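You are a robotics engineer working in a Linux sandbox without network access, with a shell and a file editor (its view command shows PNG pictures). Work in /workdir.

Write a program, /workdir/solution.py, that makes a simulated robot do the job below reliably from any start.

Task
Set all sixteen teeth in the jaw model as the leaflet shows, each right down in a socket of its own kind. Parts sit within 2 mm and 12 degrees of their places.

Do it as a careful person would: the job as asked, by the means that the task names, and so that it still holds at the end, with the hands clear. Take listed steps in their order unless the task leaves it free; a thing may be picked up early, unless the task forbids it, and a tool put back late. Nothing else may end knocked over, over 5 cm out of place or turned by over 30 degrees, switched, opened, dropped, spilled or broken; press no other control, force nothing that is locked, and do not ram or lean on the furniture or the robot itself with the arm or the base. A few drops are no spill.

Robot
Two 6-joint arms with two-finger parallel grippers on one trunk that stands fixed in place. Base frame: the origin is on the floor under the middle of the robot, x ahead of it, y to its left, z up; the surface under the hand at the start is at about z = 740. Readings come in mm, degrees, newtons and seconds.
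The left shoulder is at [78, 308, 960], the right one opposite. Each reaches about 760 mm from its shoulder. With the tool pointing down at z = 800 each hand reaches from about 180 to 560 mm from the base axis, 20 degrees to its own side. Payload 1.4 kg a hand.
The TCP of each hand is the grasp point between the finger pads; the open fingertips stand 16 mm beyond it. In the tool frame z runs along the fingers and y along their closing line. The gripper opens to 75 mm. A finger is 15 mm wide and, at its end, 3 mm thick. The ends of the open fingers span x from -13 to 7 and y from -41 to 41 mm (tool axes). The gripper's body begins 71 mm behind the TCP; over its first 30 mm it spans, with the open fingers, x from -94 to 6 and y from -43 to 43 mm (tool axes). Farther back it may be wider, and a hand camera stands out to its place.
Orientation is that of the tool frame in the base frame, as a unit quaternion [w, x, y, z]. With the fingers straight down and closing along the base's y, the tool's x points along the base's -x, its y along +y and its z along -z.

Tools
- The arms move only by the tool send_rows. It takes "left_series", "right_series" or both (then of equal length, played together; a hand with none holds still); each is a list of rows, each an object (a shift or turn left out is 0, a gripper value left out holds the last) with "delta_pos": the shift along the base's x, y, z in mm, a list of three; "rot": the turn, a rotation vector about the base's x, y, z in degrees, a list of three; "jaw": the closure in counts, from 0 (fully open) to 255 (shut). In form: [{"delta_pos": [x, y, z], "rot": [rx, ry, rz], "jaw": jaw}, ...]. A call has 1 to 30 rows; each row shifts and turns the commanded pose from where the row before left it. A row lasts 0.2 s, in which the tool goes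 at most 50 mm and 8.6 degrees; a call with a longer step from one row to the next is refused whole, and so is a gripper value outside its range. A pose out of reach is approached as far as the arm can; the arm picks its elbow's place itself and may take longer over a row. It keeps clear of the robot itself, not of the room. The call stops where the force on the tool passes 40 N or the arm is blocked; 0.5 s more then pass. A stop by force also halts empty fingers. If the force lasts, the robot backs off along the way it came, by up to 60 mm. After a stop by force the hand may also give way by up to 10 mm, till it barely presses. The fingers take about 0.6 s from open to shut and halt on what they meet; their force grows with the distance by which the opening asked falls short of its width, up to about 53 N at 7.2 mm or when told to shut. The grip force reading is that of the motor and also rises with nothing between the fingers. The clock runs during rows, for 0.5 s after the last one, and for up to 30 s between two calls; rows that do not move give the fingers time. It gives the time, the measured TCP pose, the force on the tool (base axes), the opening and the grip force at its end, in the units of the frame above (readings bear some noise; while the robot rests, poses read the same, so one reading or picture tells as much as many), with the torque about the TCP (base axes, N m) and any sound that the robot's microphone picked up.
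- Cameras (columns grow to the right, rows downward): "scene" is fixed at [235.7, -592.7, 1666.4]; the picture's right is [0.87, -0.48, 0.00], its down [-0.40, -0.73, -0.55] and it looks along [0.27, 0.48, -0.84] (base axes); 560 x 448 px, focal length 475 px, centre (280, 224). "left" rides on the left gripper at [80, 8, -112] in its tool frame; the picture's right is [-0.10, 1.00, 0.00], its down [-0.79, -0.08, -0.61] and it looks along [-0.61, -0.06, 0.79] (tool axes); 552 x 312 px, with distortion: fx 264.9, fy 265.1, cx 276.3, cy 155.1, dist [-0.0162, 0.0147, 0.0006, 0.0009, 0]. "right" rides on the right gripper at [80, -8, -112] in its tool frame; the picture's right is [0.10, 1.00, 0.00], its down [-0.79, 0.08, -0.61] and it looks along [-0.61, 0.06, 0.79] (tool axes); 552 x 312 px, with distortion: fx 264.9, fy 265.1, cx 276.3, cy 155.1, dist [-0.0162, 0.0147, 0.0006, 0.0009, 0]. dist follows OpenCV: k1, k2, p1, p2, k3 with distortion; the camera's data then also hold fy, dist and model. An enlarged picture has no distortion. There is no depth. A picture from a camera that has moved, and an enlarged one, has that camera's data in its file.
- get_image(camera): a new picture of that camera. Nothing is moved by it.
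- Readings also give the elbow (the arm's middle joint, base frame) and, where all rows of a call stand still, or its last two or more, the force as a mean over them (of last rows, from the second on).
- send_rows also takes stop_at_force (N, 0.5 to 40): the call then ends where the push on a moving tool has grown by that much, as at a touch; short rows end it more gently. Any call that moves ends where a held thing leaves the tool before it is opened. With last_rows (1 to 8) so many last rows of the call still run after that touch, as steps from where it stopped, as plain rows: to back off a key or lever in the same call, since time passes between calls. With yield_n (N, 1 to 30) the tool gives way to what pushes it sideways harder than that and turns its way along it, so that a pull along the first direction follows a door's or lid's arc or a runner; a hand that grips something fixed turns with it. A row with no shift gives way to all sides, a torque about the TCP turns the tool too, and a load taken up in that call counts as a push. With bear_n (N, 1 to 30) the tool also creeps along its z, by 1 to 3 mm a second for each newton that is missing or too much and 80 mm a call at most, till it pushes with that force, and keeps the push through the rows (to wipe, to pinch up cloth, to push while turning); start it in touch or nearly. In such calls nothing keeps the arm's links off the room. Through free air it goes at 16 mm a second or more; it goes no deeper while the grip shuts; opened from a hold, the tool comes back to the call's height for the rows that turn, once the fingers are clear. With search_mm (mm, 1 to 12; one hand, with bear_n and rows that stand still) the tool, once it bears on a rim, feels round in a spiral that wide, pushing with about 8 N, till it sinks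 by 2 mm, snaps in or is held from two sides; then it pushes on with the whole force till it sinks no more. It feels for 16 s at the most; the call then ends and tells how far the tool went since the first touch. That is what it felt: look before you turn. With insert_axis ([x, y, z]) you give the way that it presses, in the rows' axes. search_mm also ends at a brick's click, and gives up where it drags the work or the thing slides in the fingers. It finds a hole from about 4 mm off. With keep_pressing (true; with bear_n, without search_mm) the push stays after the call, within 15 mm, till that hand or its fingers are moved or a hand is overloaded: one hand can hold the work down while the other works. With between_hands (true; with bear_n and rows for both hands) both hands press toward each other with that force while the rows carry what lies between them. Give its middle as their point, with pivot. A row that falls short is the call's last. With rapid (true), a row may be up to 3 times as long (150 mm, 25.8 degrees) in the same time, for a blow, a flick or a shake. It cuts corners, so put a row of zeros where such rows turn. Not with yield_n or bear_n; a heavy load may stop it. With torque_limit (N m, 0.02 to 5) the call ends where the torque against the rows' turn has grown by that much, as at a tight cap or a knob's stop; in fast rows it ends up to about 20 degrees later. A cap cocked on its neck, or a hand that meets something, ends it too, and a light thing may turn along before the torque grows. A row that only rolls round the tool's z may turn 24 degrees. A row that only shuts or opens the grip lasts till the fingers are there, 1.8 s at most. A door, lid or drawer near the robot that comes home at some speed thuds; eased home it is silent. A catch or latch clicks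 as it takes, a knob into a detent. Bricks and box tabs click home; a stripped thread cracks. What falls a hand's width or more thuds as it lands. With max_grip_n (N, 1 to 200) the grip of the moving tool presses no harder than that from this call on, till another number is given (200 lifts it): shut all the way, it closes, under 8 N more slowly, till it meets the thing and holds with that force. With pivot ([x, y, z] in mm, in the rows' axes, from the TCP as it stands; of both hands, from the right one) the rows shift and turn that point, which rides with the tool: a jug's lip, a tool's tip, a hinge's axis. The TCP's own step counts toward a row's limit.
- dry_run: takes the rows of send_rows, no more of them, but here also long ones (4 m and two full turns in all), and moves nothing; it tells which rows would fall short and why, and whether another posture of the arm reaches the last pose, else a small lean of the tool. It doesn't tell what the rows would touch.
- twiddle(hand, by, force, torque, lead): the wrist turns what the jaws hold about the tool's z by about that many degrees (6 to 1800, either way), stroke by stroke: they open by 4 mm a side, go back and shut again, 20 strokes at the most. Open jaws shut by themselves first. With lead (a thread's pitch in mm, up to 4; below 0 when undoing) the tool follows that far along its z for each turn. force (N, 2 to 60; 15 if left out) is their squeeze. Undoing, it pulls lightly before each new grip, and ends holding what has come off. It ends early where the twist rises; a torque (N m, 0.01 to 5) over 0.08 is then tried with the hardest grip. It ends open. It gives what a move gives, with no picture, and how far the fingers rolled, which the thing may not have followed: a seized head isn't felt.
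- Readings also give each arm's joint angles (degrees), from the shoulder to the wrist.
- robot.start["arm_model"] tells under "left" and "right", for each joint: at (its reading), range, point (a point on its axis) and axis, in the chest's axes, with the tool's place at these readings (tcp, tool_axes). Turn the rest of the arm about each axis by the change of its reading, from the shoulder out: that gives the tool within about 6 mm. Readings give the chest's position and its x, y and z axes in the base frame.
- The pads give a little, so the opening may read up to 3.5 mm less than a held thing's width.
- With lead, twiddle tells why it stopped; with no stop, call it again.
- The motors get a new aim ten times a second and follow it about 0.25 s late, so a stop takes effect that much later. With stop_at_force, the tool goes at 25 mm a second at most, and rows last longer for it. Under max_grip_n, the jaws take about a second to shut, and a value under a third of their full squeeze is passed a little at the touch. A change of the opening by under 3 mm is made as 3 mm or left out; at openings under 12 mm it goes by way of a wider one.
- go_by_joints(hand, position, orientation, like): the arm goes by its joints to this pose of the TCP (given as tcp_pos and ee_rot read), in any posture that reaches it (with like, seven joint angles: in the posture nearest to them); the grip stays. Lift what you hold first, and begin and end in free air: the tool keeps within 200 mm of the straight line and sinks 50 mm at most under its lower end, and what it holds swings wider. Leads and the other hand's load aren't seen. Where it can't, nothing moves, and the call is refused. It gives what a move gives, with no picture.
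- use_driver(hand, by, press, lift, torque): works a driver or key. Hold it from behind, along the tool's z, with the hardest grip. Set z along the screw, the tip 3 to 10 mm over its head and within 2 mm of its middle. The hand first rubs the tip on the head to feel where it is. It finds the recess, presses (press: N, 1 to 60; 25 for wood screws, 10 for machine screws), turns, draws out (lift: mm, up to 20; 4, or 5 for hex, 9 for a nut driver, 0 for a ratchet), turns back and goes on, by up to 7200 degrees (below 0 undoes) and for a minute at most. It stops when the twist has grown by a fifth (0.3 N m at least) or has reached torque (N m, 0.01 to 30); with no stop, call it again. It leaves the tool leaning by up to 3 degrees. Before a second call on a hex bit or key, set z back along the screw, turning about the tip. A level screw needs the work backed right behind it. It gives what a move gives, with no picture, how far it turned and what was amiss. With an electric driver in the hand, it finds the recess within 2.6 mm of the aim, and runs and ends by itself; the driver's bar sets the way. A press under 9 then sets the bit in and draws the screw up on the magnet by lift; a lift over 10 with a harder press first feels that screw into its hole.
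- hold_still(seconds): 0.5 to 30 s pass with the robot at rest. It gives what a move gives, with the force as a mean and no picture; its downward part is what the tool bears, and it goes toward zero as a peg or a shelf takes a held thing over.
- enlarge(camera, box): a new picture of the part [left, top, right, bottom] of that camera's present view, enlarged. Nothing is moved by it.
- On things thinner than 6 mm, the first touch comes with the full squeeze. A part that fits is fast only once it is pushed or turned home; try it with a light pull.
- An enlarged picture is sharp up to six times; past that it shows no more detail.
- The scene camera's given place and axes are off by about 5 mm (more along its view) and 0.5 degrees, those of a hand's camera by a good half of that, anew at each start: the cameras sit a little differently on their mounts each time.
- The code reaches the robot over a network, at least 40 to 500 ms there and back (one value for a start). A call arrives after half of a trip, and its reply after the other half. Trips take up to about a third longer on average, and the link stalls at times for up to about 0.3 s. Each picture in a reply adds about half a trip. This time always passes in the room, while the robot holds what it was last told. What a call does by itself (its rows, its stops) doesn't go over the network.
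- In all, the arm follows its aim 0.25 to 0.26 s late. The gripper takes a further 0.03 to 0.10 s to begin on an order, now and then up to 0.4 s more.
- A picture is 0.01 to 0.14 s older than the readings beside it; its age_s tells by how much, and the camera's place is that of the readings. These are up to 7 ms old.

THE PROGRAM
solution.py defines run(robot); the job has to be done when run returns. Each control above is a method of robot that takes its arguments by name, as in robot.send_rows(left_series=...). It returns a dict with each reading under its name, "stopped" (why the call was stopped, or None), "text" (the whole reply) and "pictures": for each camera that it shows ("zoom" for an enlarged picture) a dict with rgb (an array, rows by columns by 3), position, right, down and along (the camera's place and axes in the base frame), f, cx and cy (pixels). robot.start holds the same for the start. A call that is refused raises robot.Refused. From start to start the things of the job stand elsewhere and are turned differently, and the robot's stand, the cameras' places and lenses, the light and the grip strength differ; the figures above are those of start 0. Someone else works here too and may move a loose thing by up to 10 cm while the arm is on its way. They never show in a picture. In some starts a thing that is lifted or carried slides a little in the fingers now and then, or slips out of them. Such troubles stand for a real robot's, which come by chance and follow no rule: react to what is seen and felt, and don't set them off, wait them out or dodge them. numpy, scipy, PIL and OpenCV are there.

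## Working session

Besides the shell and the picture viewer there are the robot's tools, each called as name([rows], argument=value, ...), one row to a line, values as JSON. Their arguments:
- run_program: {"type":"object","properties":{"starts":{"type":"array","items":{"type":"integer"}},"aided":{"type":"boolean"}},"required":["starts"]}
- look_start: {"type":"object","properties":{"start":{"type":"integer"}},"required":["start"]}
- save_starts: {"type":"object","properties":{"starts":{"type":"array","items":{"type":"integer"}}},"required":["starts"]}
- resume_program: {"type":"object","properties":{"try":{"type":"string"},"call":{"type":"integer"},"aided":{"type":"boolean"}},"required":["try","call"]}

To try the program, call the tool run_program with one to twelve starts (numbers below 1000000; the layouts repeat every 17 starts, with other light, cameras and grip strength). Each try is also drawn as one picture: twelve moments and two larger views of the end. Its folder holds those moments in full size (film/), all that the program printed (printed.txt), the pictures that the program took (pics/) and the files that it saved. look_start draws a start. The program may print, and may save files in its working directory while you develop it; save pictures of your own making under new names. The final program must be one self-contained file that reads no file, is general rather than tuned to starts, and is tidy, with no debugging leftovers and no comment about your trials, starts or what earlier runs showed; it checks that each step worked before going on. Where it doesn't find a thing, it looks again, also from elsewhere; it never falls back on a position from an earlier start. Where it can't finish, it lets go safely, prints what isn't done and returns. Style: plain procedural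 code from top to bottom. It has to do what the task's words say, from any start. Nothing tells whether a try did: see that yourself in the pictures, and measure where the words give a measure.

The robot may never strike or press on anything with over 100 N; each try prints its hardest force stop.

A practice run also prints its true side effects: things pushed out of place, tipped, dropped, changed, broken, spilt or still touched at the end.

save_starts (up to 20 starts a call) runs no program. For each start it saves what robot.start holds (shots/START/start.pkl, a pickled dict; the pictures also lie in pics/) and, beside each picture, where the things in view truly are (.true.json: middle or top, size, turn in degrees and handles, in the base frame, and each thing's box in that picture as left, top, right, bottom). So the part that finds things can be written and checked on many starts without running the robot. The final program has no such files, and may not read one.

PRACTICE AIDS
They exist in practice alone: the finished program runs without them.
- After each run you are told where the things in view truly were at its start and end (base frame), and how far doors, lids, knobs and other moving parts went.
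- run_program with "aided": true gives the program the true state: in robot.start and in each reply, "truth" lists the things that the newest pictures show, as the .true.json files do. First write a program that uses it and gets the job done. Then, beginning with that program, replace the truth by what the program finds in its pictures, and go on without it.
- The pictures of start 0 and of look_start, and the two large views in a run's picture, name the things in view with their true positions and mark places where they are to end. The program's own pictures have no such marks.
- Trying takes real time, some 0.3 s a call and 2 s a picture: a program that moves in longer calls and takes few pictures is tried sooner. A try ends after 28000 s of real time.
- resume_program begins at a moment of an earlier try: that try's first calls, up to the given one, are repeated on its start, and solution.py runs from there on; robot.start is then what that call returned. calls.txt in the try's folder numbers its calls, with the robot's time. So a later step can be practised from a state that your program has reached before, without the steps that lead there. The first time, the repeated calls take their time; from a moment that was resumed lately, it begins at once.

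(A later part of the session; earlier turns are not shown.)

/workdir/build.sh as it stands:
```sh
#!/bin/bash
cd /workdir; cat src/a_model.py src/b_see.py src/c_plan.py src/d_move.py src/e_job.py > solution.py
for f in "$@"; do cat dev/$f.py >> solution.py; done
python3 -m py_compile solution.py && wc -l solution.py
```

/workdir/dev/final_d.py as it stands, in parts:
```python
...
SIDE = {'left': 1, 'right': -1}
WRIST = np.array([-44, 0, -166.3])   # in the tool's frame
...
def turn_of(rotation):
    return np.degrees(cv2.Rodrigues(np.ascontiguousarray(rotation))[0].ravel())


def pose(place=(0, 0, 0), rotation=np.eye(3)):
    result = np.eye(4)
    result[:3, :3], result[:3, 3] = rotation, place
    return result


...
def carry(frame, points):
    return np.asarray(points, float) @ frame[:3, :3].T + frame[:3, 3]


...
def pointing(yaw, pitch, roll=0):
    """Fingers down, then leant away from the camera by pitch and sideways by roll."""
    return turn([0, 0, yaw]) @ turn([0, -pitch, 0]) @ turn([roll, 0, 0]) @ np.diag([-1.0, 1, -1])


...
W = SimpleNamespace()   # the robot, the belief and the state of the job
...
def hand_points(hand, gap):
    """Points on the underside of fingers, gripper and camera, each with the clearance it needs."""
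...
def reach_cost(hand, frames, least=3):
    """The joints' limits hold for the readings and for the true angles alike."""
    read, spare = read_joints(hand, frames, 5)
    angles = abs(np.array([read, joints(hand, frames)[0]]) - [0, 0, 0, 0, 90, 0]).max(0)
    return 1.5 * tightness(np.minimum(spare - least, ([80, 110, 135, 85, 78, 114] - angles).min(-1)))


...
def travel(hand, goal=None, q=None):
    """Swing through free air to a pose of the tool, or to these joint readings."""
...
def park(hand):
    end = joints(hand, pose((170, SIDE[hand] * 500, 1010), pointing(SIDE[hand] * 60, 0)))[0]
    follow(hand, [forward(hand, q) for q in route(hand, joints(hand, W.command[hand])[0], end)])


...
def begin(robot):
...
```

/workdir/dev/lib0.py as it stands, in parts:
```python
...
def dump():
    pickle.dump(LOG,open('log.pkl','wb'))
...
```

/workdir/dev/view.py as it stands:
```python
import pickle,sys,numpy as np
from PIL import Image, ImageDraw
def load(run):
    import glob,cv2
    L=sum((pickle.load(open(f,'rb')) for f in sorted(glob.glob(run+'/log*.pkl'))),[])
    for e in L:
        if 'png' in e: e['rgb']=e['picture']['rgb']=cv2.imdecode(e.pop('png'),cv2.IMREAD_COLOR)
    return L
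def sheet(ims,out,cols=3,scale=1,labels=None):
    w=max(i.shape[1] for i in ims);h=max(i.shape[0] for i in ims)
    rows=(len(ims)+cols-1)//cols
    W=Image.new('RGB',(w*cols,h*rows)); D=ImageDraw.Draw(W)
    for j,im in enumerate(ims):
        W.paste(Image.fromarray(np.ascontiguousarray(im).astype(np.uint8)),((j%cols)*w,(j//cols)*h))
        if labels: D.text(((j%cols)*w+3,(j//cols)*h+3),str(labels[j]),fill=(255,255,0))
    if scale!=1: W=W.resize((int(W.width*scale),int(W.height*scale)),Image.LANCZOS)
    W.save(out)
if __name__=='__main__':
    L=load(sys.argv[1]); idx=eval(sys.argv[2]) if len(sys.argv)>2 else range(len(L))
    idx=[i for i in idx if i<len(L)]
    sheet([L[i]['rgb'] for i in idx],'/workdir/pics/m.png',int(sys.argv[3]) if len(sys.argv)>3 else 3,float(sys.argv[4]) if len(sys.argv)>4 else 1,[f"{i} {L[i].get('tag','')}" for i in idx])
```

View /workdir/runs/039_start8507/film.png

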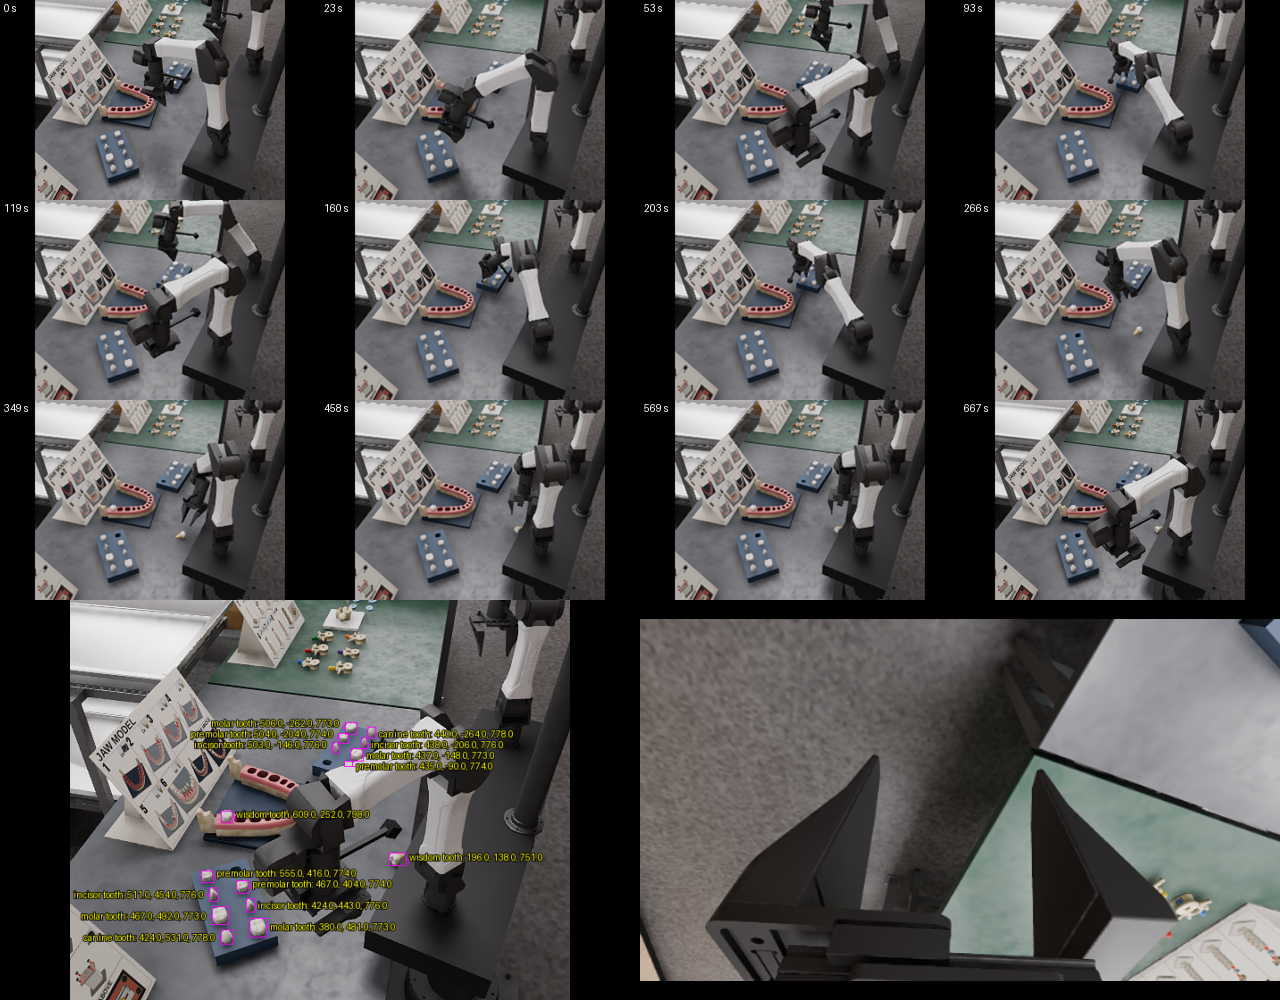

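```bash
cd /workdir && cat > dev/e20.py <<'EOF'

def experiment(robot):
    begin(robot)
    rng = np.random.default_rng(1); out = []
    for hand in SIDE:
        park(hand)
    for hand in SIDE:
        travel(hand, pose((400, SIDE[hand] * 200, 930), pointing(0, 10)))
        n = 0
        while n < 220:
            p = np.array([rng.uniform(150, 330), SIDE[hand] * rng.uniform(-60, 560), rng.uniform(760, 1000)])
            radial = np.degrees(np.arctan2(p[1] - SIDE[hand] * 300, p[0] - 60))
            g = pose(p, pointing(radial + rng.uniform(-100, 100), rng.uniform(-25, 50), rng.uniform(-15, 15)))
            if not np.isfinite(reach_cost(hand, g[None])[0]): continue
            n += 1
            c = W.command[hand]
            row = {'delta_pos': (g[:3, 3] - c[:3, 3]).tolist(), 'rot': turn_of(g[:3, :3] @ c[:3, :3].T).tolist()}
            try: t = robot.dry_run(**{hand + '_series': [row]})['text']
            except robot.Refused as e: t = 'REFUSED ' + str(e)
            out.append((hand, g, t))
    pickle.dump(out, open('dry.pkl', 'wb'))
EOF
./build.sh hooks e20
```

```text
1638 solution.py
```

run_program(starts=[8507])

```text
start 8507: the program ran to its end; ended at 65 s after 445 calls; force stops 0; side effects: none; picture: runs/040_start8507/film.png
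truly, at the start (base frame, mm): incisor tooth middle [438.0, -206.0, 776.0], turned -88.0 degrees; incisor tooth middle [424.0, 443.0, 776.0], turned -41.0 degrees; incisor tooth middle [511.0, 454.0, 776.0], turned -41.0 degrees; incisor tooth middle [503.0, -146.0, 776.0], turned -88.0 degrees; canine tooth middle [424.0, 531.0, 778.0], turned -41.0 degrees; canine tooth middle [440.0, -264.0, 778.0], turned -88.0 degrees; premolar tooth middle [467.0, 404.0, 774.0], turned -41.0 degrees; premolar tooth middle [435.0, -90.0, 774.0], turned -88.0 degrees; premolar tooth middle [504.0, -204.0, 774.0], turned -88.0 degrees; premolar tooth middle [555.0, 416.0, 774.0], turned -41.0 degrees; molar tooth middle [380.0, 481.0, 773.0], turned -41.0 degrees; molar tooth middle [506.0, -262.0, 773.0], turned -88.0 degrees; molar tooth middle [437.0, -148.0, 773.0], turned -88.0 degrees; molar tooth middle [467.0, 492.0, 773.0], turned -41.0 degrees; wisdom tooth middle [501.0, -88.0, 772.0], turned -88.0 degrees; wisdom tooth middle [511.0, 366.0, 772.0], turned -41.0 degrees
truly, at the end (base frame, mm): incisor tooth middle [438.0, -206.0, 776.0], turned -88.0 degrees; incisor tooth middle [424.0, 443.0, 776.0], turned -41.0 degrees; incisor tooth middle [511.0, 454.0, 776.0], turned -41.0 degrees; incisor tooth middle [503.0, -146.0, 776.0], turned -88.0 degrees; canine tooth middle [424.0, 531.0, 778.0], turned -41.0 degrees; canine tooth middle [440.0, -264.0, 778.0], turned -88.0 degrees; premolar tooth middle [467.0, 404.0, 774.0], turned -41.0 degrees; premolar tooth middle [435.0, -90.0, 774.0], turned -88.0 degrees; premolar tooth middle [504.0, -204.0, 774.0], turned -88.0 degrees; premolar tooth middle [555.0, 416.0, 774.0], turned -41.0 degrees; molar tooth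 middle [380.0, 481.0, 773.0], turned -41.0 degrees; molar tooth middle [506.0, -262.0, 773.0], turned -88.0 degrees; molar tooth middle [437.0, -148.0, 773.0], turned -88.0 degrees; molar tooth middle [467.0, 492.0, 773.0], turned -41.0 degrees; wisdom tooth middle [501.0, -88.0, 772.0], turned -88.0 degrees; wisdom tooth middle [511.0, 366.0, 772.0], turned -41.0 degrees
```

```bash
cd /workdir && ./build.sh && python3 - <<'EOF'
import pickle,re,collections
D=pickle.load(open('runs/040_start8507/dry.pkl','rb'))
c=collections.Counter(re.sub(r'[-0-9.]+','N',t)[:260] for h,g,t in D)
for k,v in c.most_common(12): print(v,k)
EOF
```

```text
1523 solution.py
416 every row is in reach
7 left hand would fall short: row N (row N: the arm would meet the robot's body; short by N mm and N degrees; no clear posture reaches the last pose from here)
7 right hand would fall short: row N (row N: the arm would meet the robot's body; short by N mm and N degrees; no clear posture reaches the last pose from here)
5 left hand would fall short: row N (row N: the arm would meet the robot's body; short by N mm and N degrees; no clear posture reaches the last pose from here; it does with the tool turned by [N, N, N] degrees about the base axes)
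4 right hand would fall short: row N (row N: the arm would meet the robot's body; short by N mm and N degrees; no clear posture reaches the last pose from here; it does with the tool turned by [N, N, N] degrees about the base axes)
1 left hand would fall short: row N (row N: the arm would meet the robot's body; short by N mm and N degrees; another posture of the arm reaches the last pose)
```

```bash
cd /workdir && cat > dev/body.py <<'EOF'
exec(open('/workdir/dev/off.py').read())
import re
D=pickle.load(open('runs/040_start8507/dry.pkl','rb'))
for h,g,t in D:
    cam=carry(g,[83,8*SIDE[h],-112]); wr=carry(g,WRIST); 
    P=carry(g,hand_points(h,75)[:,:3])
    k=P[:,0].argmin()
    bad='body' in t
    if bad or P[k,0]<150:
        print('BAD ' if bad else 'ok  ',h[0],'tcp',g[:3,3].round(),'cam',cam.round(),'wrist',wr.round(),'minx',P[k].round(), re.findall(r'short by ([\d.]+) mm and ([\d.]+)',t))
EOF
python3 dev/body.py | sort
```

```text
BAD  l tcp [154.  42. 835.] cam [102. 114. 943.] wrist [141.  -6. 999.] minx [ 72. 112. 948.] [('65.0', '14.0')]
BAD  l tcp [155.  27. 831.] cam [196. 117. 929.] wrist [ 167.    2. 1001.] minx [ 73. -41. 906.] [('70.0', '23.0')]
BAD  l tcp [158.  48. 806.] cam [ 94. 126. 903.] wrist [133.  13. 972.] minx [ 64. 123. 906.] [('74.0', '15.0')]
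BAD  l tcp [162. -28. 811.] cam [293.  19. 818.] wrist [262. -10. 950.] minx [124.  13. 924.] [('62.0', '28.0')]
BAD  l tcp [169. -22. 835.] cam [252.  15. 941.] wrist [ 138.  -30. 1004.] minx [ 56.   3. 894.] [('61.0', '28.0')]
BAD  l tcp [170.  66. 828.] cam [190. 144. 943.] wrist [153.  20. 993.] minx [ 78. -12. 891.] [('52.0', '18.0')]
BAD  l tcp [177. -30. 865.] cam [231.  58. 959.] wrist [ 148.  -23. 1034.] minx [ 63. -46. 937.] [('39.0', '15.0')]
BAD  l tcp [186.  -3. 793.] cam [ 55. -21. 837.] wrist [125.   3. 954.] minx [ 34.   0. 836.] [('54.0', '5.0')]
BAD  l tcp [193. 336. 887.] cam [ 127.  322. 1009.] wrist [ 246.  382. 1043.] minx [ 100.  337. 1009.] [('12.0', '2.0')]
BAD  l tcp [218. 111. 817.] cam [121.  35. 883.] wrist [193.  92. 986.] minx [ 93.  44. 888.] [('7.0', '1.0')]
BAD  l tcp [254. -12. 781.] cam [147. -92. 824.] wrist [213. -60. 942.] minx [119. -82. 829.] [('61.0', '10.0')]
BAD  l tcp [269.  42. 798.] cam [152. -31. 820.] wrist [205. -17. 947.] minx [124. -19. 822.] [('53.0', '10.0')]
BAD  l tcp [299. -22. 782.] cam [188. -90. 834.] wrist [252. -42. 947.] minx [160. -78. 835.] [('9.0', '1.0')]
BAD  r tcp [ 171. -107.  841.] cam [ 236. -141.  960.] wrist [ 137.  -53. 1001.] minx [ 53. -85. 905.] [('45.0', '23.0')]
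BAD  r tcp [155.  10. 828.] cam [ 69. -55. 916.] wrist [ 146.   23. 1000.] minx [ 41. -44. 910.] [('63.0', '7.0')]
BAD  r tcp [169.  53. 865.] cam [179. -42. 966.] wrist [ 170.   77. 1035.] minx [ 98. 139. 931.] [('53.0', '14.0')]
BAD  r tcp [169. -15. 785.] cam [ 54.   4. 863.] wrist [158.  20. 953.] minx [ 36. -21. 862.] [('37.0', '2.0')]
BAD  r tcp [173. -89. 810.] cam [137. -51. 939.] wrist [ 263. -106.  955.] minx [112. -65. 948.] [('27.0', '4.0')]
BAD  r tcp [174. -30. 783.] cam [179. -76. 915.] wrist [242.  47. 921.] minx [126.  12. 844.] [('41.0', '9.0')]
BAD  r tcp [190.  29. 872.] cam [203. -46. 990.] wrist [ 147.   73. 1033.] minx [ 83.  96. 921.] [('20.0', '7.0')]
BAD  r tcp [192.  46. 770.] cam [164. -13. 894.] wrist [219. 109. 927.] minx [128.  80. 823.] [('46.0', '9.0')]
BAD  r tcp [196. -80. 784.] cam [ 146. -145.  897.] wrist [227. -47. 950.] minx [ 116. -140.  897.] [('26.0', '5.0')]
BAD  r tcp [201. -81. 796.] cam [ 88. -23. 853.] wrist [175. -36. 960.] minx [ 63. -39. 862.] [('26.0', '3.0')]
BAD  r tcp [219.   2. 789.] cam [173. -55. 908.] wrist [220.  69. 947.] minx [142. -57. 905.] [('14.0', '3.0')]
ok   l tcp [152. 143. 983.] cam [  61.  132. 1089.] wrist [ 183.  111. 1150.] minx [  45.  107. 1083.] []
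ok   l tcp [156.  56. 922.] cam [ 109.   90. 1049.] wrist [ 171.  -32. 1069.] minx [  78.   89. 1046.] []
ok   l tcp [158.   7. 885.] cam [ 191.   75. 1002.] wrist [ 112.  -29. 1046.] minx [ 40. -36. 937.] []
ok   l tcp [158.  84. 894.] cam [ 168.  149. 1017.] wrist [ 187.   16. 1049.] minx [ 95.  70. 953.] []
ok   l tcp [162. -31. 982.] cam [ 184.  104. 1008.] wrist [ 184.   46. 1134.] minx [  99.   14. 1023.] []
ok   l tcp [163. 415. 989.] cam [  38.  425. 1051.] wrist [ 126.  408. 1157.] minx [  22.  399. 1055.] []
ok   l tcp [164.  26. 940.] cam [ 106.   44. 1066.] wrist [ 217.  -35. 1092.] minx [  79.   29. 1064.] []
ok   l tcp [164. 537. 890.] cam [219. 443. 977.] wrist [ 172.  542. 1061.] minx [ 67. 567. 971.] []
ok   l tcp [165. 225. 893.] cam [ 131.  230. 1029.] wrist [ 252.  163. 1028.] minx [ 107.  213. 1031.] []
ok   l tcp [167.  70. 998.] cam [  53.  147. 1026.] wrist [ 113.  131. 1150.] minx [  27.  132. 1032.] []
ok   l tcp [169.  41. 927.] cam [ 50.  48. 999.] wrist [ 146.   35. 1097.] minx [  34.   22. 1004.] []
ok   l tcp [176. 437. 813.] cam [133. 384. 934.] wrist [238. 466. 971.] minx [104. 391. 940.] []
ok   l tcp [177. -42. 968.] cam [ 197.   64. 1056.] wrist [ 153.  -38. 1138.] minx [  80.  -96. 1046.] []
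ok   l tcp [177. 448. 924.] cam [ 206.  394. 1049.] wrist [ 177.  526. 1077.] minx [ 85. 527. 971.] []
ok   l tcp [179. 481. 862.] cam [132. 539. 980.] wrist [ 231.  453. 1024.] minx [103. 529. 983.] []
ok   l tcp [180. 508. 798.] cam [194. 427. 911.] wrist [151. 548. 962.] minx [ 75. 569. 858.] []
ok   l tcp [183. -30. 910.] cam [237.  69. 993.] wrist [ 204.  -32. 1081.] minx [101. -80. 998.] []
ok   l tcp [184.  -9. 965.] cam [ 48. -10. 996.] wrist [ 109.  -12. 1120.] minx [ 31.  15. 997.] []
ok   l tcp [185.  91. 879.] cam [130. 178. 973.] wrist [ 189.   79. 1050.] minx [100. 176. 969.] []
ok   l tcp [186. 553. 942.] cam [  80.  495. 1012.] wrist [ 160.  547. 1112.] minx [  53.  509. 1016.] []
ok   l tcp [187. 103. 940.] cam [ 187.  208. 1032.] wrist [ 144.  100. 1107.] minx [  87.   38. 1006.] []
ok   l tcp [187. 159. 890.] cam [ 147.  194. 1019.] wrist [ 191.   64. 1034.] minx [114. 115. 940.] []
ok   l tcp [189. 336. 953.] cam [ 197.  282. 1082.] wrist [ 161.  414. 1104.] minx [ 87. 416. 996.] []
ok   l tcp [191. 418. 929.] cam [ 226.  375. 1058.] wrist [ 185.  506. 1077.] minx [ 92. 491. 972.] []
ok   l tcp [193. -38. 945.] cam [ 120.  -37. 1064.] wrist [ 244.   13. 1101.] minx [  95.  -19. 1062.] []
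ok   l tcp [194. 123. 990.] cam [ 176.  197. 1107.] wrist [ 184.   67. 1152.] minx [ 116.  114. 1050.] []
ok   l tcp [195. 103. 763.] cam [156. 106. 897.] wrist [283. 160. 899.] minx [131. 123. 901.] []
ok   l tcp [197. 183. 888.] cam [ 233.  249. 1005.] wrist [ 185.  127. 1050.] minx [101. 112. 939.] []
ok   l tcp [198. 539. 855.] cam [102. 530. 957.] wrist [ 222.  521. 1025.] minx [ 85. 556. 958.] []
ok   l tcp [199. -56. 915.] cam [ 87.  19. 952.] wrist [ 147.  -11. 1073.] minx [ 61.   4. 956.] []
ok   l tcp [199. 297. 953.] cam [ 140.  346. 1070.] wrist [ 215.  238. 1114.] minx [ 110.  340. 1067.] []
ok   l tcp [200.  82. 939.] cam [ 143.   47. 1062.] wrist [ 258.  115. 1098.] minx [ 115.   60. 1065.] []
ok   l tcp [200. -27. 909.] cam [ 96.  66. 918.] wrist [ 119.   31. 1050.] minx [ 67.  56. 916.] []
ok   l tcp [200. 345. 951.] cam [ 117.  285. 1046.] wrist [ 203.  361. 1123.] minx [  87.  293. 1042.] []
ok   l tcp [201. 535. 808.] cam [161. 508. 939.] wrist [273. 587. 955.] minx [133. 518. 944.] []
ok   l tcp [202.   1. 938.] cam [ 127.   94. 1009.] wrist [ 212.   42. 1104.] minx [  98.   83. 1009.] []
ok   l tcp [204. 230. 911.] cam [ 140.  221. 1035.] wrist [ 274.  236. 1068.] minx [ 120.  243. 1038.] []
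ok   l tcp [204. 452. 899.] cam [ 95. 438. 985.] wrist [ 202.  455. 1071.] minx [ 74. 460. 981.] []
ok   l tcp [208.  13. 980.] cam [ 291.  111. 1035.] wrist [ 227.   56. 1145.] minx [ 114.   20. 1069.] []
ok   l tcp [208.  77. 989.] cam [ 232.  108. 1123.] wrist [ 115.   34. 1127.] minx [  74.   72. 1009.] []
ok   l tcp [209. 429. 833.] cam [158. 414. 962.] wrist [278. 481. 982.] minx [131. 428. 965.] []
ok   l tcp [209. 523. 839.] cam [224. 465. 965.] wrist [179. 593. 993.] minx [103. 592. 886.] []
ok   l tcp [209. 526. 992.] cam [ 246.  521. 1126.] wrist [ 128.  594. 1128.] minx [  79.  522. 1030.] []
ok   l tcp [210. 138. 950.] cam [ 211.  266. 1004.] wrist [ 216.  185. 1116.] minx [140. 167. 998.] []
ok   l tcp [211.  56. 920.] cam [292. 169. 934.] wrist [ 259.  138. 1064.] minx [ 137.   77. 1025.] []
ok   l tcp [213.  -9. 916.] cam [197. 103. 998.] wrist [ 177.   -3. 1084.] minx [129.  14. 963.] []
ok   l tcp [216. -24. 914.] cam [ 267.  -35. 1043.] wrist [ 144.  -97. 1051.] minx [ 88. -24. 959.] []
ok   l tcp [217.  21. 870.] cam [121. -46. 947.] wrist [ 209.    7. 1041.] minx [ 94. -34. 943.] []
ok   l tcp [217. 143. 932.] cam [203. 267. 994.] wrist [ 208.  178. 1100.] minx [140. 168. 988.] []
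ok   l tcp [218. 110. 924.] cam [ 214.  198. 1032.] wrist [ 198.   74. 1091.] minx [138.  20. 987.] []
ok   l tcp [220. 253. 928.] cam [ 169.  278. 1055.] wrist [ 266.  182. 1078.] minx [ 140.  268. 1054.] []
ok   l tcp [220. 486. 840.] cam [131. 431. 933.] wrist [ 218.  505. 1011.] minx [103. 440. 928.] []
ok   l tcp [224. 235. 948.] cam [ 174.  178. 1066.] wrist [ 214.  304. 1105.] minx [ 145.  177. 1073.] []
ok   l tcp [228. 113. 916.] cam [115.  42. 959.] wrist [ 170.   88. 1077.] minx [ 86.  53. 959.] []
ok   l tcp [228. 490. 961.] cam [ 302.  424. 1059.] wrist [ 228.  518. 1130.] minx [ 124.  504. 1037.] []
ok   l tcp [229. -31. 819.] cam [295.  27. 927.] wrist [235. -86. 982.] minx [132. -84. 886.] []
ok   l tcp [230. 310. 978.] cam [ 160.  359. 1089.] wrist [ 254.  274. 1144.] minx [ 132.  347. 1086.] []
ok   l tcp [231. 454. 791.] cam [283. 376. 894.] wrist [246. 493. 958.] minx [139. 507. 867.] []
ok   l tcp [233. 367. 967.] cam [ 107.  361. 1026.] wrist [ 193.  345. 1133.] minx [  90.  386. 1034.] []
ok   l tcp [239.  82. 869.] cam [276. 158. 980.] wrist [ 209.   51. 1035.] minx [130.  33. 933.] []
ok   l tcp [240. -12. 984.] cam [ 135.  -35. 1073.] wrist [ 230.   27. 1151.] minx [ 110.  -20. 1063.] []
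ok   l tcp [242.  82. 816.] cam [127.  32. 878.] wrist [210.  62. 984.] minx [102.  48. 883.] []
ok   l tcp [242. 529. 795.] cam [297. 470. 908.] wrist [200. 555. 959.] minx [122. 532. 857.] []
ok   l tcp [243.  12. 910.] cam [125.   0. 984.] wrist [ 224.  -24. 1077.] minx [109.  26. 983.] []
ok   l tcp [246.  53. 831.] cam [151.  99. 923.] wrist [ 259.   65. 1002.] minx [128.  78. 922.] []
ok   l tcp [246. -22. 905.] cam [ 251.   45. 1028.] wrist [ 188.  -74. 1058.] minx [133. -89. 940.] []
ok   l tcp [249.  55. 782.] cam [339. 135. 853.] wrist [259.  79. 952.] minx [150.  65. 864.] []
ok   l tcp [250. 363. 949.] cam [ 148.  299. 1019.] wrist [ 242.  327. 1117.] minx [ 121.  314. 1017.] []
ok   l tcp [250. 514. 760.] cam [135. 569. 818.] wrist [213. 537. 927.] minx [111. 550. 823.] []
ok   l tcp [251. 171. 923.] cam [ 165.  238. 1011.] wrist [ 225.  141. 1090.] minx [ 136.  228. 1013.] []
ok   l tcp [251. 399. 987.] cam [ 155.  437. 1080.] wrist [ 252.  374. 1157.] minx [ 131.  420. 1074.] []
ok   l tcp [256. 461. 934.] cam [ 156.  455. 1032.] wrist [ 271.  476. 1105.] minx [ 135.  477. 1028.] []
ok   l tcp [257.  68. 953.] cam [ 311.  106. 1076.] wrist [ 195.   39. 1110.] minx [ 130.   70. 1001.] []
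ok   l tcp [257. 101. 962.] cam [ 175.  169. 1052.] wrist [ 245.   82. 1132.] minx [ 146.  161. 1044.] []
ok   l tcp [262.  95. 856.] cam [172.  13. 925.] wrist [ 248.   71. 1026.] minx [143.  21. 920.] []
ok   l tcp [263. 370. 885.] cam [170. 383. 989.] wrist [ 279.  324. 1050.] minx [147. 364. 982.] []
ok   l tcp [264. 448. 984.] cam [ 146.  511. 1024.] wrist [ 198.  461. 1142.] minx [ 120.  495. 1023.] []
ok   l tcp [271.  40. 901.] cam [167. -50. 925.] wrist [ 224.  -31. 1050.] minx [138. -42. 929.] []
ok   l tcp [274.  18. 883.] cam [138.  32. 910.] wrist [ 196.   31. 1035.] minx [121.   7. 912.] []
ok   l tcp [278. 388. 953.] cam [ 165.  427. 1026.] wrist [ 248.  373. 1122.] minx [ 142.  407. 1028.] []
ok   l tcp [300. -28. 959.] cam [164. -51. 981.] wrist [ 219.  -55. 1108.] minx [143. -29. 983.] []
ok   r tcp [ 152. -403.  943.] cam [ 192. -296. 1023.] wrist [ 145. -389. 1115.] minx [  51. -433. 1019.] []
ok   r tcp [ 156. -159.  919.] cam [  51. -135. 1008.] wrist [ 162. -145. 1090.] minx [  30. -157. 1006.] []
ok   r tcp [ 159. -504.  783.] cam [  81. -444.  882.] wrist [ 151. -541.  951.] minx [  51. -447.  876.] []
ok   r tcp [ 160. -446.  896.] cam [ 160. -409. 1030.] wrist [ 127. -543. 1035.] minx [  59. -533.  923.] []
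ok   r tcp [ 163. -548.  931.] cam [  49. -595.  998.] wrist [ 139. -570. 1100.] minx [  28. -574. 1006.] []
ok   r tcp [ 164. -244.  985.] cam [ 111. -210. 1110.] wrist [ 218. -292. 1141.] minx [  82. -219. 1113.] []
ok   r tcp [ 165. -531.  892.] cam [ 221. -429.  969.] wrist [ 145. -500. 1060.] minx [  53. -529.  958.] []
ok   r tcp [ 168. -308.  974.] cam [ 155. -400. 1078.] wrist [ 208. -289. 1141.] minx [ 109. -293. 1040.] []
ok   r tcp [ 169. -436.  961.] cam [ 187. -298.  975.] wrist [ 194. -344. 1105.] minx [ 101. -445. 1067.] []
ok   r tcp [ 172. -414.  986.] cam [  47. -443. 1041.] wrist [ 128. -426. 1152.] minx [  28. -419. 1046.] []
ok   r tcp [ 174. -147.  944.] cam [ 127. -164. 1075.] wrist [ 262. -194. 1084.] minx [ 106. -185. 1076.] []
ok   r tcp [ 174. -534.  890.] cam [ 280. -476.  961.] wrist [ 187. -506. 1059.] minx [  84. -481.  967.] []
ok   r tcp [ 175. -464.  835.] cam [ 125. -466.  965.] wrist [ 262. -469.  984.] minx [ 107. -490.  970.] []
ok   r tcp [ 178. -498.  977.] cam [  42. -465.  989.] wrist [  88. -461. 1119.] minx [  20. -486.  989.] []
ok   r tcp [ 179. -398.  929.] cam [ 111. -398. 1051.] wrist [ 235. -344. 1083.] minx [  89. -378. 1047.] []
ok   r tcp [ 182. -552.  899.] cam [  94. -528. 1005.] wrist [ 219. -529. 1066.] minx [  74. -551. 1008.] []
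ok   r tcp [ 183. -307.  971.] cam [ 144. -316. 1104.] wrist [ 266. -252. 1111.] minx [ 119. -298. 1107.] []
ok   r tcp [ 183. -474.  978.] cam [  51. -446. 1013.] wrist [ 118. -442. 1134.] minx [  29. -467. 1017.] []
ok   r tcp [ 183. -495.  974.] cam [ 212. -412. 1082.] wrist [ 148. -520. 1141.] minx [  69. -533. 1037.] []
ok   r tcp [ 184. -446.  957.] cam [ 157. -424. 1092.] wrist [ 295. -432. 1087.] minx [ 139. -449. 1092.] []
ok   r tcp [ 186. -544.  954.] cam [ 199. -406.  973.] wrist [ 201. -457. 1101.] minx [ 114. -560. 1060.] []
ok   r tcp [ 190. -107.  907.] cam [ 252. -169. 1016.] wrist [ 168.  -76. 1075.] minx [ 78. -80. 966.] []
ok   r tcp [ 192. -213.  874.] cam [ 127. -182.  994.] wrist [ 252. -223. 1035.] minx [ 102. -200.  997.] []
ok   r tcp [ 192. -530.  792.] cam [ 136. -485.  912.] wrist [ 202. -601.  948.] minx [ 105. -484.  910.] []
ok   r tcp [ 193. -462.  882.] cam [  91. -451.  976.] wrist [ 200. -494. 1051.] minx [  68. -469.  970.] []
ok   r tcp [ 193. -497.  962.] cam [ 200. -366. 1009.] wrist [ 210. -443. 1124.] minx [ 126. -537. 1060.] []
ok   r tcp [ 194. -280.  970.] cam [ 161. -249. 1102.] wrist [ 226. -371. 1112.] minx [ 131. -247. 1106.] []
ok   r tcp [ 195. -359.  913.] cam [ 122. -388. 1029.] wrist [ 248. -356. 1077.] minx [ 101. -365. 1031.] []
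ok   r tcp [ 195. -448.  807.] cam [ 141. -434.  935.] wrist [ 271. -473.  959.] minx [ 117. -453.  939.] []
ok   r tcp [ 197. -129.  986.] cam [ 138. -241. 1046.] wrist [ 202. -178. 1151.] minx [ 108. -236. 1044.] []
ok   r tcp [ 198. -258.  972.] cam [  82. -296. 1039.] wrist [ 179. -298. 1138.] minx [  64. -271. 1039.] []
ok   r tcp [ 198. -359.  998.] cam [ 122. -276. 1081.] wrist [ 190. -357. 1170.] minx [  92. -279. 1076.] []
ok   r tcp [ 198. -403.  988.] cam [ 109. -305. 1032.] wrist [ 138. -377. 1147.] minx [  79. -307. 1029.] []
ok   r tcp [ 199. -392.  902.] cam [ 208. -292.  999.] wrist [ 242. -406. 1068.] minx [ 142. -381.  968.] []
ok   r tcp [ 205. -548.  774.] cam [ 287. -464.  851.] wrist [ 219. -539.  945.] minx [ 107. -543.  860.] []
ok   r tcp [ 206. -544.  877.] cam [ 227. -501. 1008.] wrist [ 113. -578. 1018.] minx [  72. -539.  900.] []
ok   r tcp [ 211. -520.  851.] cam [ 301. -436.  917.] wrist [ 215. -476. 1017.] minx [ 110. -481.  923.] []
ok   r tcp [ 213. -274.  981.] cam [ 123. -309. 1082.] wrist [ 240. -282. 1151.] minx [ 103. -287. 1082.] []
ok   r tcp [ 213. -366.  988.] cam [ 147. -272. 1067.] wrist [ 193. -364. 1159.] minx [ 116. -272. 1072.] []
ok   r tcp [ 214. -269.  954.] cam [ 206. -393. 1016.] wrist [ 224. -306. 1122.] minx [ 144. -288. 1007.] []
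ok   r tcp [ 215. -120.  890.] cam [ 147.  -97. 1010.] wrist [ 281.  -86. 1046.] minx [ 130. -121. 1018.] []
ok   r tcp [ 217. -372.  983.] cam [ 127. -463. 1040.] wrist [ 174. -391. 1148.] minx [  98. -455. 1041.] []
ok   r tcp [ 220. -390.  968.] cam [ 245. -296. 1068.] wrist [ 172. -393. 1134.] minx [ 100. -415. 1027.] []
ok   r tcp [ 222. -444.  954.] cam [ 257. -330. 1028.] wrist [ 228. -424. 1125.] minx [ 131. -481. 1040.] []
ok   r tcp [ 223. -436.  881.] cam [ 150. -478.  993.] wrist [ 270. -434. 1046.] minx [ 127. -458.  995.] []
ok   r tcp [ 226. -231.  849.] cam [ 141. -228.  959.] wrist [ 267. -214. 1015.] minx [ 125. -202.  957.] []
ok   r tcp [ 231. -237.  997.] cam [ 171. -227. 1123.] wrist [ 286. -298. 1148.] minx [ 143. -240. 1123.] []
ok   r tcp [ 236. -114.  931.] cam [ 159. -176. 1029.] wrist [ 269. -130. 1099.] minx [ 134. -159. 1032.] []
ok   r tcp [ 237. -495.  951.] cam [ 108. -514.  999.] wrist [ 181. -488. 1113.] minx [  89. -490. 1000.] []
ok   r tcp [ 248. -556.  983.] cam [ 149. -458.  996.] wrist [ 176. -495. 1126.] minx [ 119. -464.  992.] []
ok   r tcp [ 250. -145.  877.] cam [ 166. -136.  988.] wrist [ 290. -166. 1043.] minx [ 144. -156.  987.] []
ok   r tcp [ 252. -437.  886.] cam [ 177. -544.  935.] wrist [ 222. -481. 1050.] minx [ 147. -540.  939.] []
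ok   r tcp [ 270. -546.  883.] cam [ 132. -564.  897.] wrist [ 173. -534. 1025.] minx [ 114. -540.  892.] []
ok   r tcp [ 274. -231.  849.] cam [ 175. -155.  912.] wrist [ 261. -187. 1015.] minx [ 147. -168.  909.] []
ok   r tcp [ 293. -246.  950.] cam [ 167. -274. 1003.] wrist [ 247. -262. 1115.] minx [ 148. -250. 1008.] []
ok   r tcp [ 298. -353.  990.] cam [ 171. -312. 1029.] wrist [ 232. -345. 1149.] minx [ 146. -330. 1028.] []
ok   r tcp [160.   5. 955.] cam [ 195.  -39. 1083.] wrist [ 133.   82. 1107.] minx [  53.   75. 1003.] []
ok   r tcp [161. -57. 897.] cam [ 132.  -67. 1033.] wrist [ 248.    7. 1031.] minx [ 106.  -51. 1037.] []
ok   r tcp [164.  20. 979.] cam [ 243.  -42. 1076.] wrist [ 138.   11. 1149.] minx [  50.    5. 1039.] []
ok   r tcp [165.  30. 991.] cam [  65.   22. 1088.] wrist [ 180.   43. 1162.] minx [  47.   46. 1083.] []
ok   r tcp [168.  20. 884.] cam [ 96.  79. 987.] wrist [ 213.   39. 1049.] minx [ 69.  65. 992.] []
ok   r tcp [175.  43. 994.] cam [ 139.   52. 1128.] wrist [ 270.    8. 1133.] minx [ 116.   34. 1135.] []
ok   r tcp [175. -34. 982.] cam [  48.    6. 1025.] wrist [ 113.  -27. 1143.] minx [  23.  -12. 1025.] []
ok   r tcp [178.  53. 903.] cam [188. -77. 954.] wrist [ 202.    3. 1066.] minx [113.  23. 955.] []
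ok   r tcp [182.  -9. 959.] cam [ 296.  -70. 1014.] wrist [ 210.  -59. 1122.] minx [  96.  -63. 1039.] []
ok   r tcp [196. -38. 991.] cam [ 318.  -88. 1038.] wrist [ 242.  -74. 1153.] minx [ 121.  -91. 1083.] []
ok   r tcp [200. -97. 924.] cam [ 167. -138. 1054.] wrist [ 271.  -49. 1074.] minx [ 139. -127. 1059.] []
ok   r tcp [205. -50. 970.] cam [ 198. -165. 1050.] wrist [ 168.  -63. 1138.] minx [ 114.   15. 1048.] []
ok   r tcp [205. -93. 905.] cam [ 76. -95. 958.] wrist [ 157. -109. 1070.] minx [  58. -120.  959.] []
ok   r tcp [207. -64. 873.] cam [ 278. -183.  891.] wrist [ 268. -131. 1019.] minx [148. -64. 984.] []
ok   r tcp [208.  -4. 997.] cam [ 208. -103. 1096.] wrist [ 219.   15. 1168.] minx [ 139.  -10. 1053.] []
ok   r tcp [209. -48. 763.] cam [158. -33. 892.] wrist [291.   3. 905.] minx [138. -10. 890.] []
ok   r tcp [215. -52. 785.] cam [160. -63. 913.] wrist [ 290. -106.  930.] minx [136. -82. 913.] []
ok   r tcp [221. -13. 826.] cam [146.  42. 931.] wrist [251. -20. 996.] minx [118.  30. 931.] []
ok   r tcp [225.  35. 864.] cam [138.  70. 967.] wrist [ 260.   52. 1031.] minx [115.  49. 970.] []
ok   r tcp [229.  16. 787.] cam [121.   4. 874.] wrist [223.  50. 956.] minx [101.  25. 865.] []
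ok   r tcp [234.   1. 851.] cam [ 96.  10. 873.] wrist [ 149.   -1. 1001.] minx [ 77. -14. 871.] []
ok   r tcp [237.  15. 875.] cam [151.  29. 984.] wrist [ 260.  -39. 1036.] minx [124.  15. 979.] []
ok   r tcp [237. -11. 920.] cam [114. -56. 971.] wrist [ 196.  -54. 1082.] minx [ 94. -35. 980.] []
ok   r tcp [242. -69. 928.] cam [ 131. -103. 1007.] wrist [ 227.  -66. 1099.] minx [ 110.  -82. 1000.] []
ok   r tcp [246.   8. 899.] cam [ 172. -108.  926.] wrist [ 217.  -68. 1051.] minx [ 142. -105.  931.] []
ok   r tcp [252. -50. 943.] cam [ 337. -113. 1035.] wrist [ 247.  -44. 1115.] minx [ 146.  -49. 1018.] []
ok   r tcp [256.  45. 968.] cam [132. -12. 996.] wrist [ 176.   33. 1119.] minx [108.   5. 993.] []
ok   r tcp [256. -98. 972.] cam [ 143. -115. 1052.] wrist [ 248. -138. 1139.] minx [ 125. -137. 1041.] []
ok   r tcp [267. -65. 939.] cam [163.  23. 972.] wrist [ 208.  -22. 1095.] minx [134.  16. 972.] []
ok   r tcp [277.  39. 986.] cam [ 141.   35. 1017.] wrist [ 202.   41. 1141.] minx [ 124.    9. 1019.] []
```

```bash
cd /workdir && cat > dev/body.py <<'EOF'
exec(open('/workdir/dev/off.py').read())
D=pickle.load(open('runs/040_start8507/dry.pkl','rb'))
bad=np.array(['body' in t for h,g,t in D])
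P=np.array([carry(g,hand_points(h,40)[:,:3]) for h,g,t in D])
def hit(x1,y0,y1,top): return ((P[...,0]<x1)&(abs(P[...,1])>=y0)&(abs(P[...,1])<y1)&(P[...,2]<top)).any(1)
res=[]
for px,pt,tx,ty,tt in itertools.product((100,110,120,130,145),(910,930,950),(150,165,180,195),(110,130,150),(850,880,910,930,950)):
    h=hit(px,0,400,pt)|hit(tx,0,ty,tt)|hit(120,240,360,1025)
    res.append(((bad&~h).sum(),(~bad&h).sum(),px,pt,tx,ty,tt))
res.sort(); print(*res[:6],sep='\n')
res=[]
for px,pt,tx,ty,tt in itertools.product((110,120,130,145),(1015,1025),(150,165,180,195),(110,130,150),(850,880,910,930,950)):
    h=hit(px,0,400,pt)|hit(tx,0,ty,tt)
    res.append(((bad&~h).sum(),(~bad&h).sum(),px,pt,tx,ty,tt))
res.sort(); print(*res[:4],sep='\n')
M=pickle.load(open('runs/039_start8507/mov.pkl','rb'))
n=0
for t,d,a in M:
    if a and t>340:
        c,r=d[a][:2]
        if np.linalg.norm((c-r)[:3,3])>7 and n<5 and c[0,3]<300:
            n+=1; Q=carry(c,hand_points(a,40)[:,:3]); print(t,c[:3,3].round(),r[:3,3].round(),'minx',Q[Q[:,0].argmin()].round())
EOF
python3 dev/body.py
```

```text
(np.int64(0), np.int64(7), 100, 930, 165, 110, 850)
(np.int64(0), np.int64(7), 100, 930, 165, 130, 850)
(np.int64(0), np.int64(7), 100, 930, 165, 150, 850)
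(np.int64(0), np.int64(9), 100, 930, 180, 110, 850)
(np.int64(0), np.int64(9), 110, 910, 165, 110, 850)
(np.int64(0), np.int64(9), 110, 910, 165, 130, 850)
(np.int64(0), np.int64(32), 110, 1015, 165, 110, 850)
(np.int64(0), np.int64(32), 110, 1015, 165, 130, 850)
(np.int64(0), np.int64(32), 110, 1015, 165, 150, 850)
(np.int64(0), np.int64(34), 110, 1015, 180, 110, 850)
348.9 [240. 176. 847.] [230. 214. 877.] minx [123. 110. 869.]
351.7 [240. 176. 847.] [238. 182. 870.] minx [123. 110. 869.]
384.0 [241. 176. 847.] [230. 213. 874.] minx [124. 111. 869.]
386.8 [241. 176. 847.] [238. 184. 871.] minx [124. 111. 869.]
434.8 [192. 120. 848.] [194. 140. 881.] minx [134. 120. 913.]
```

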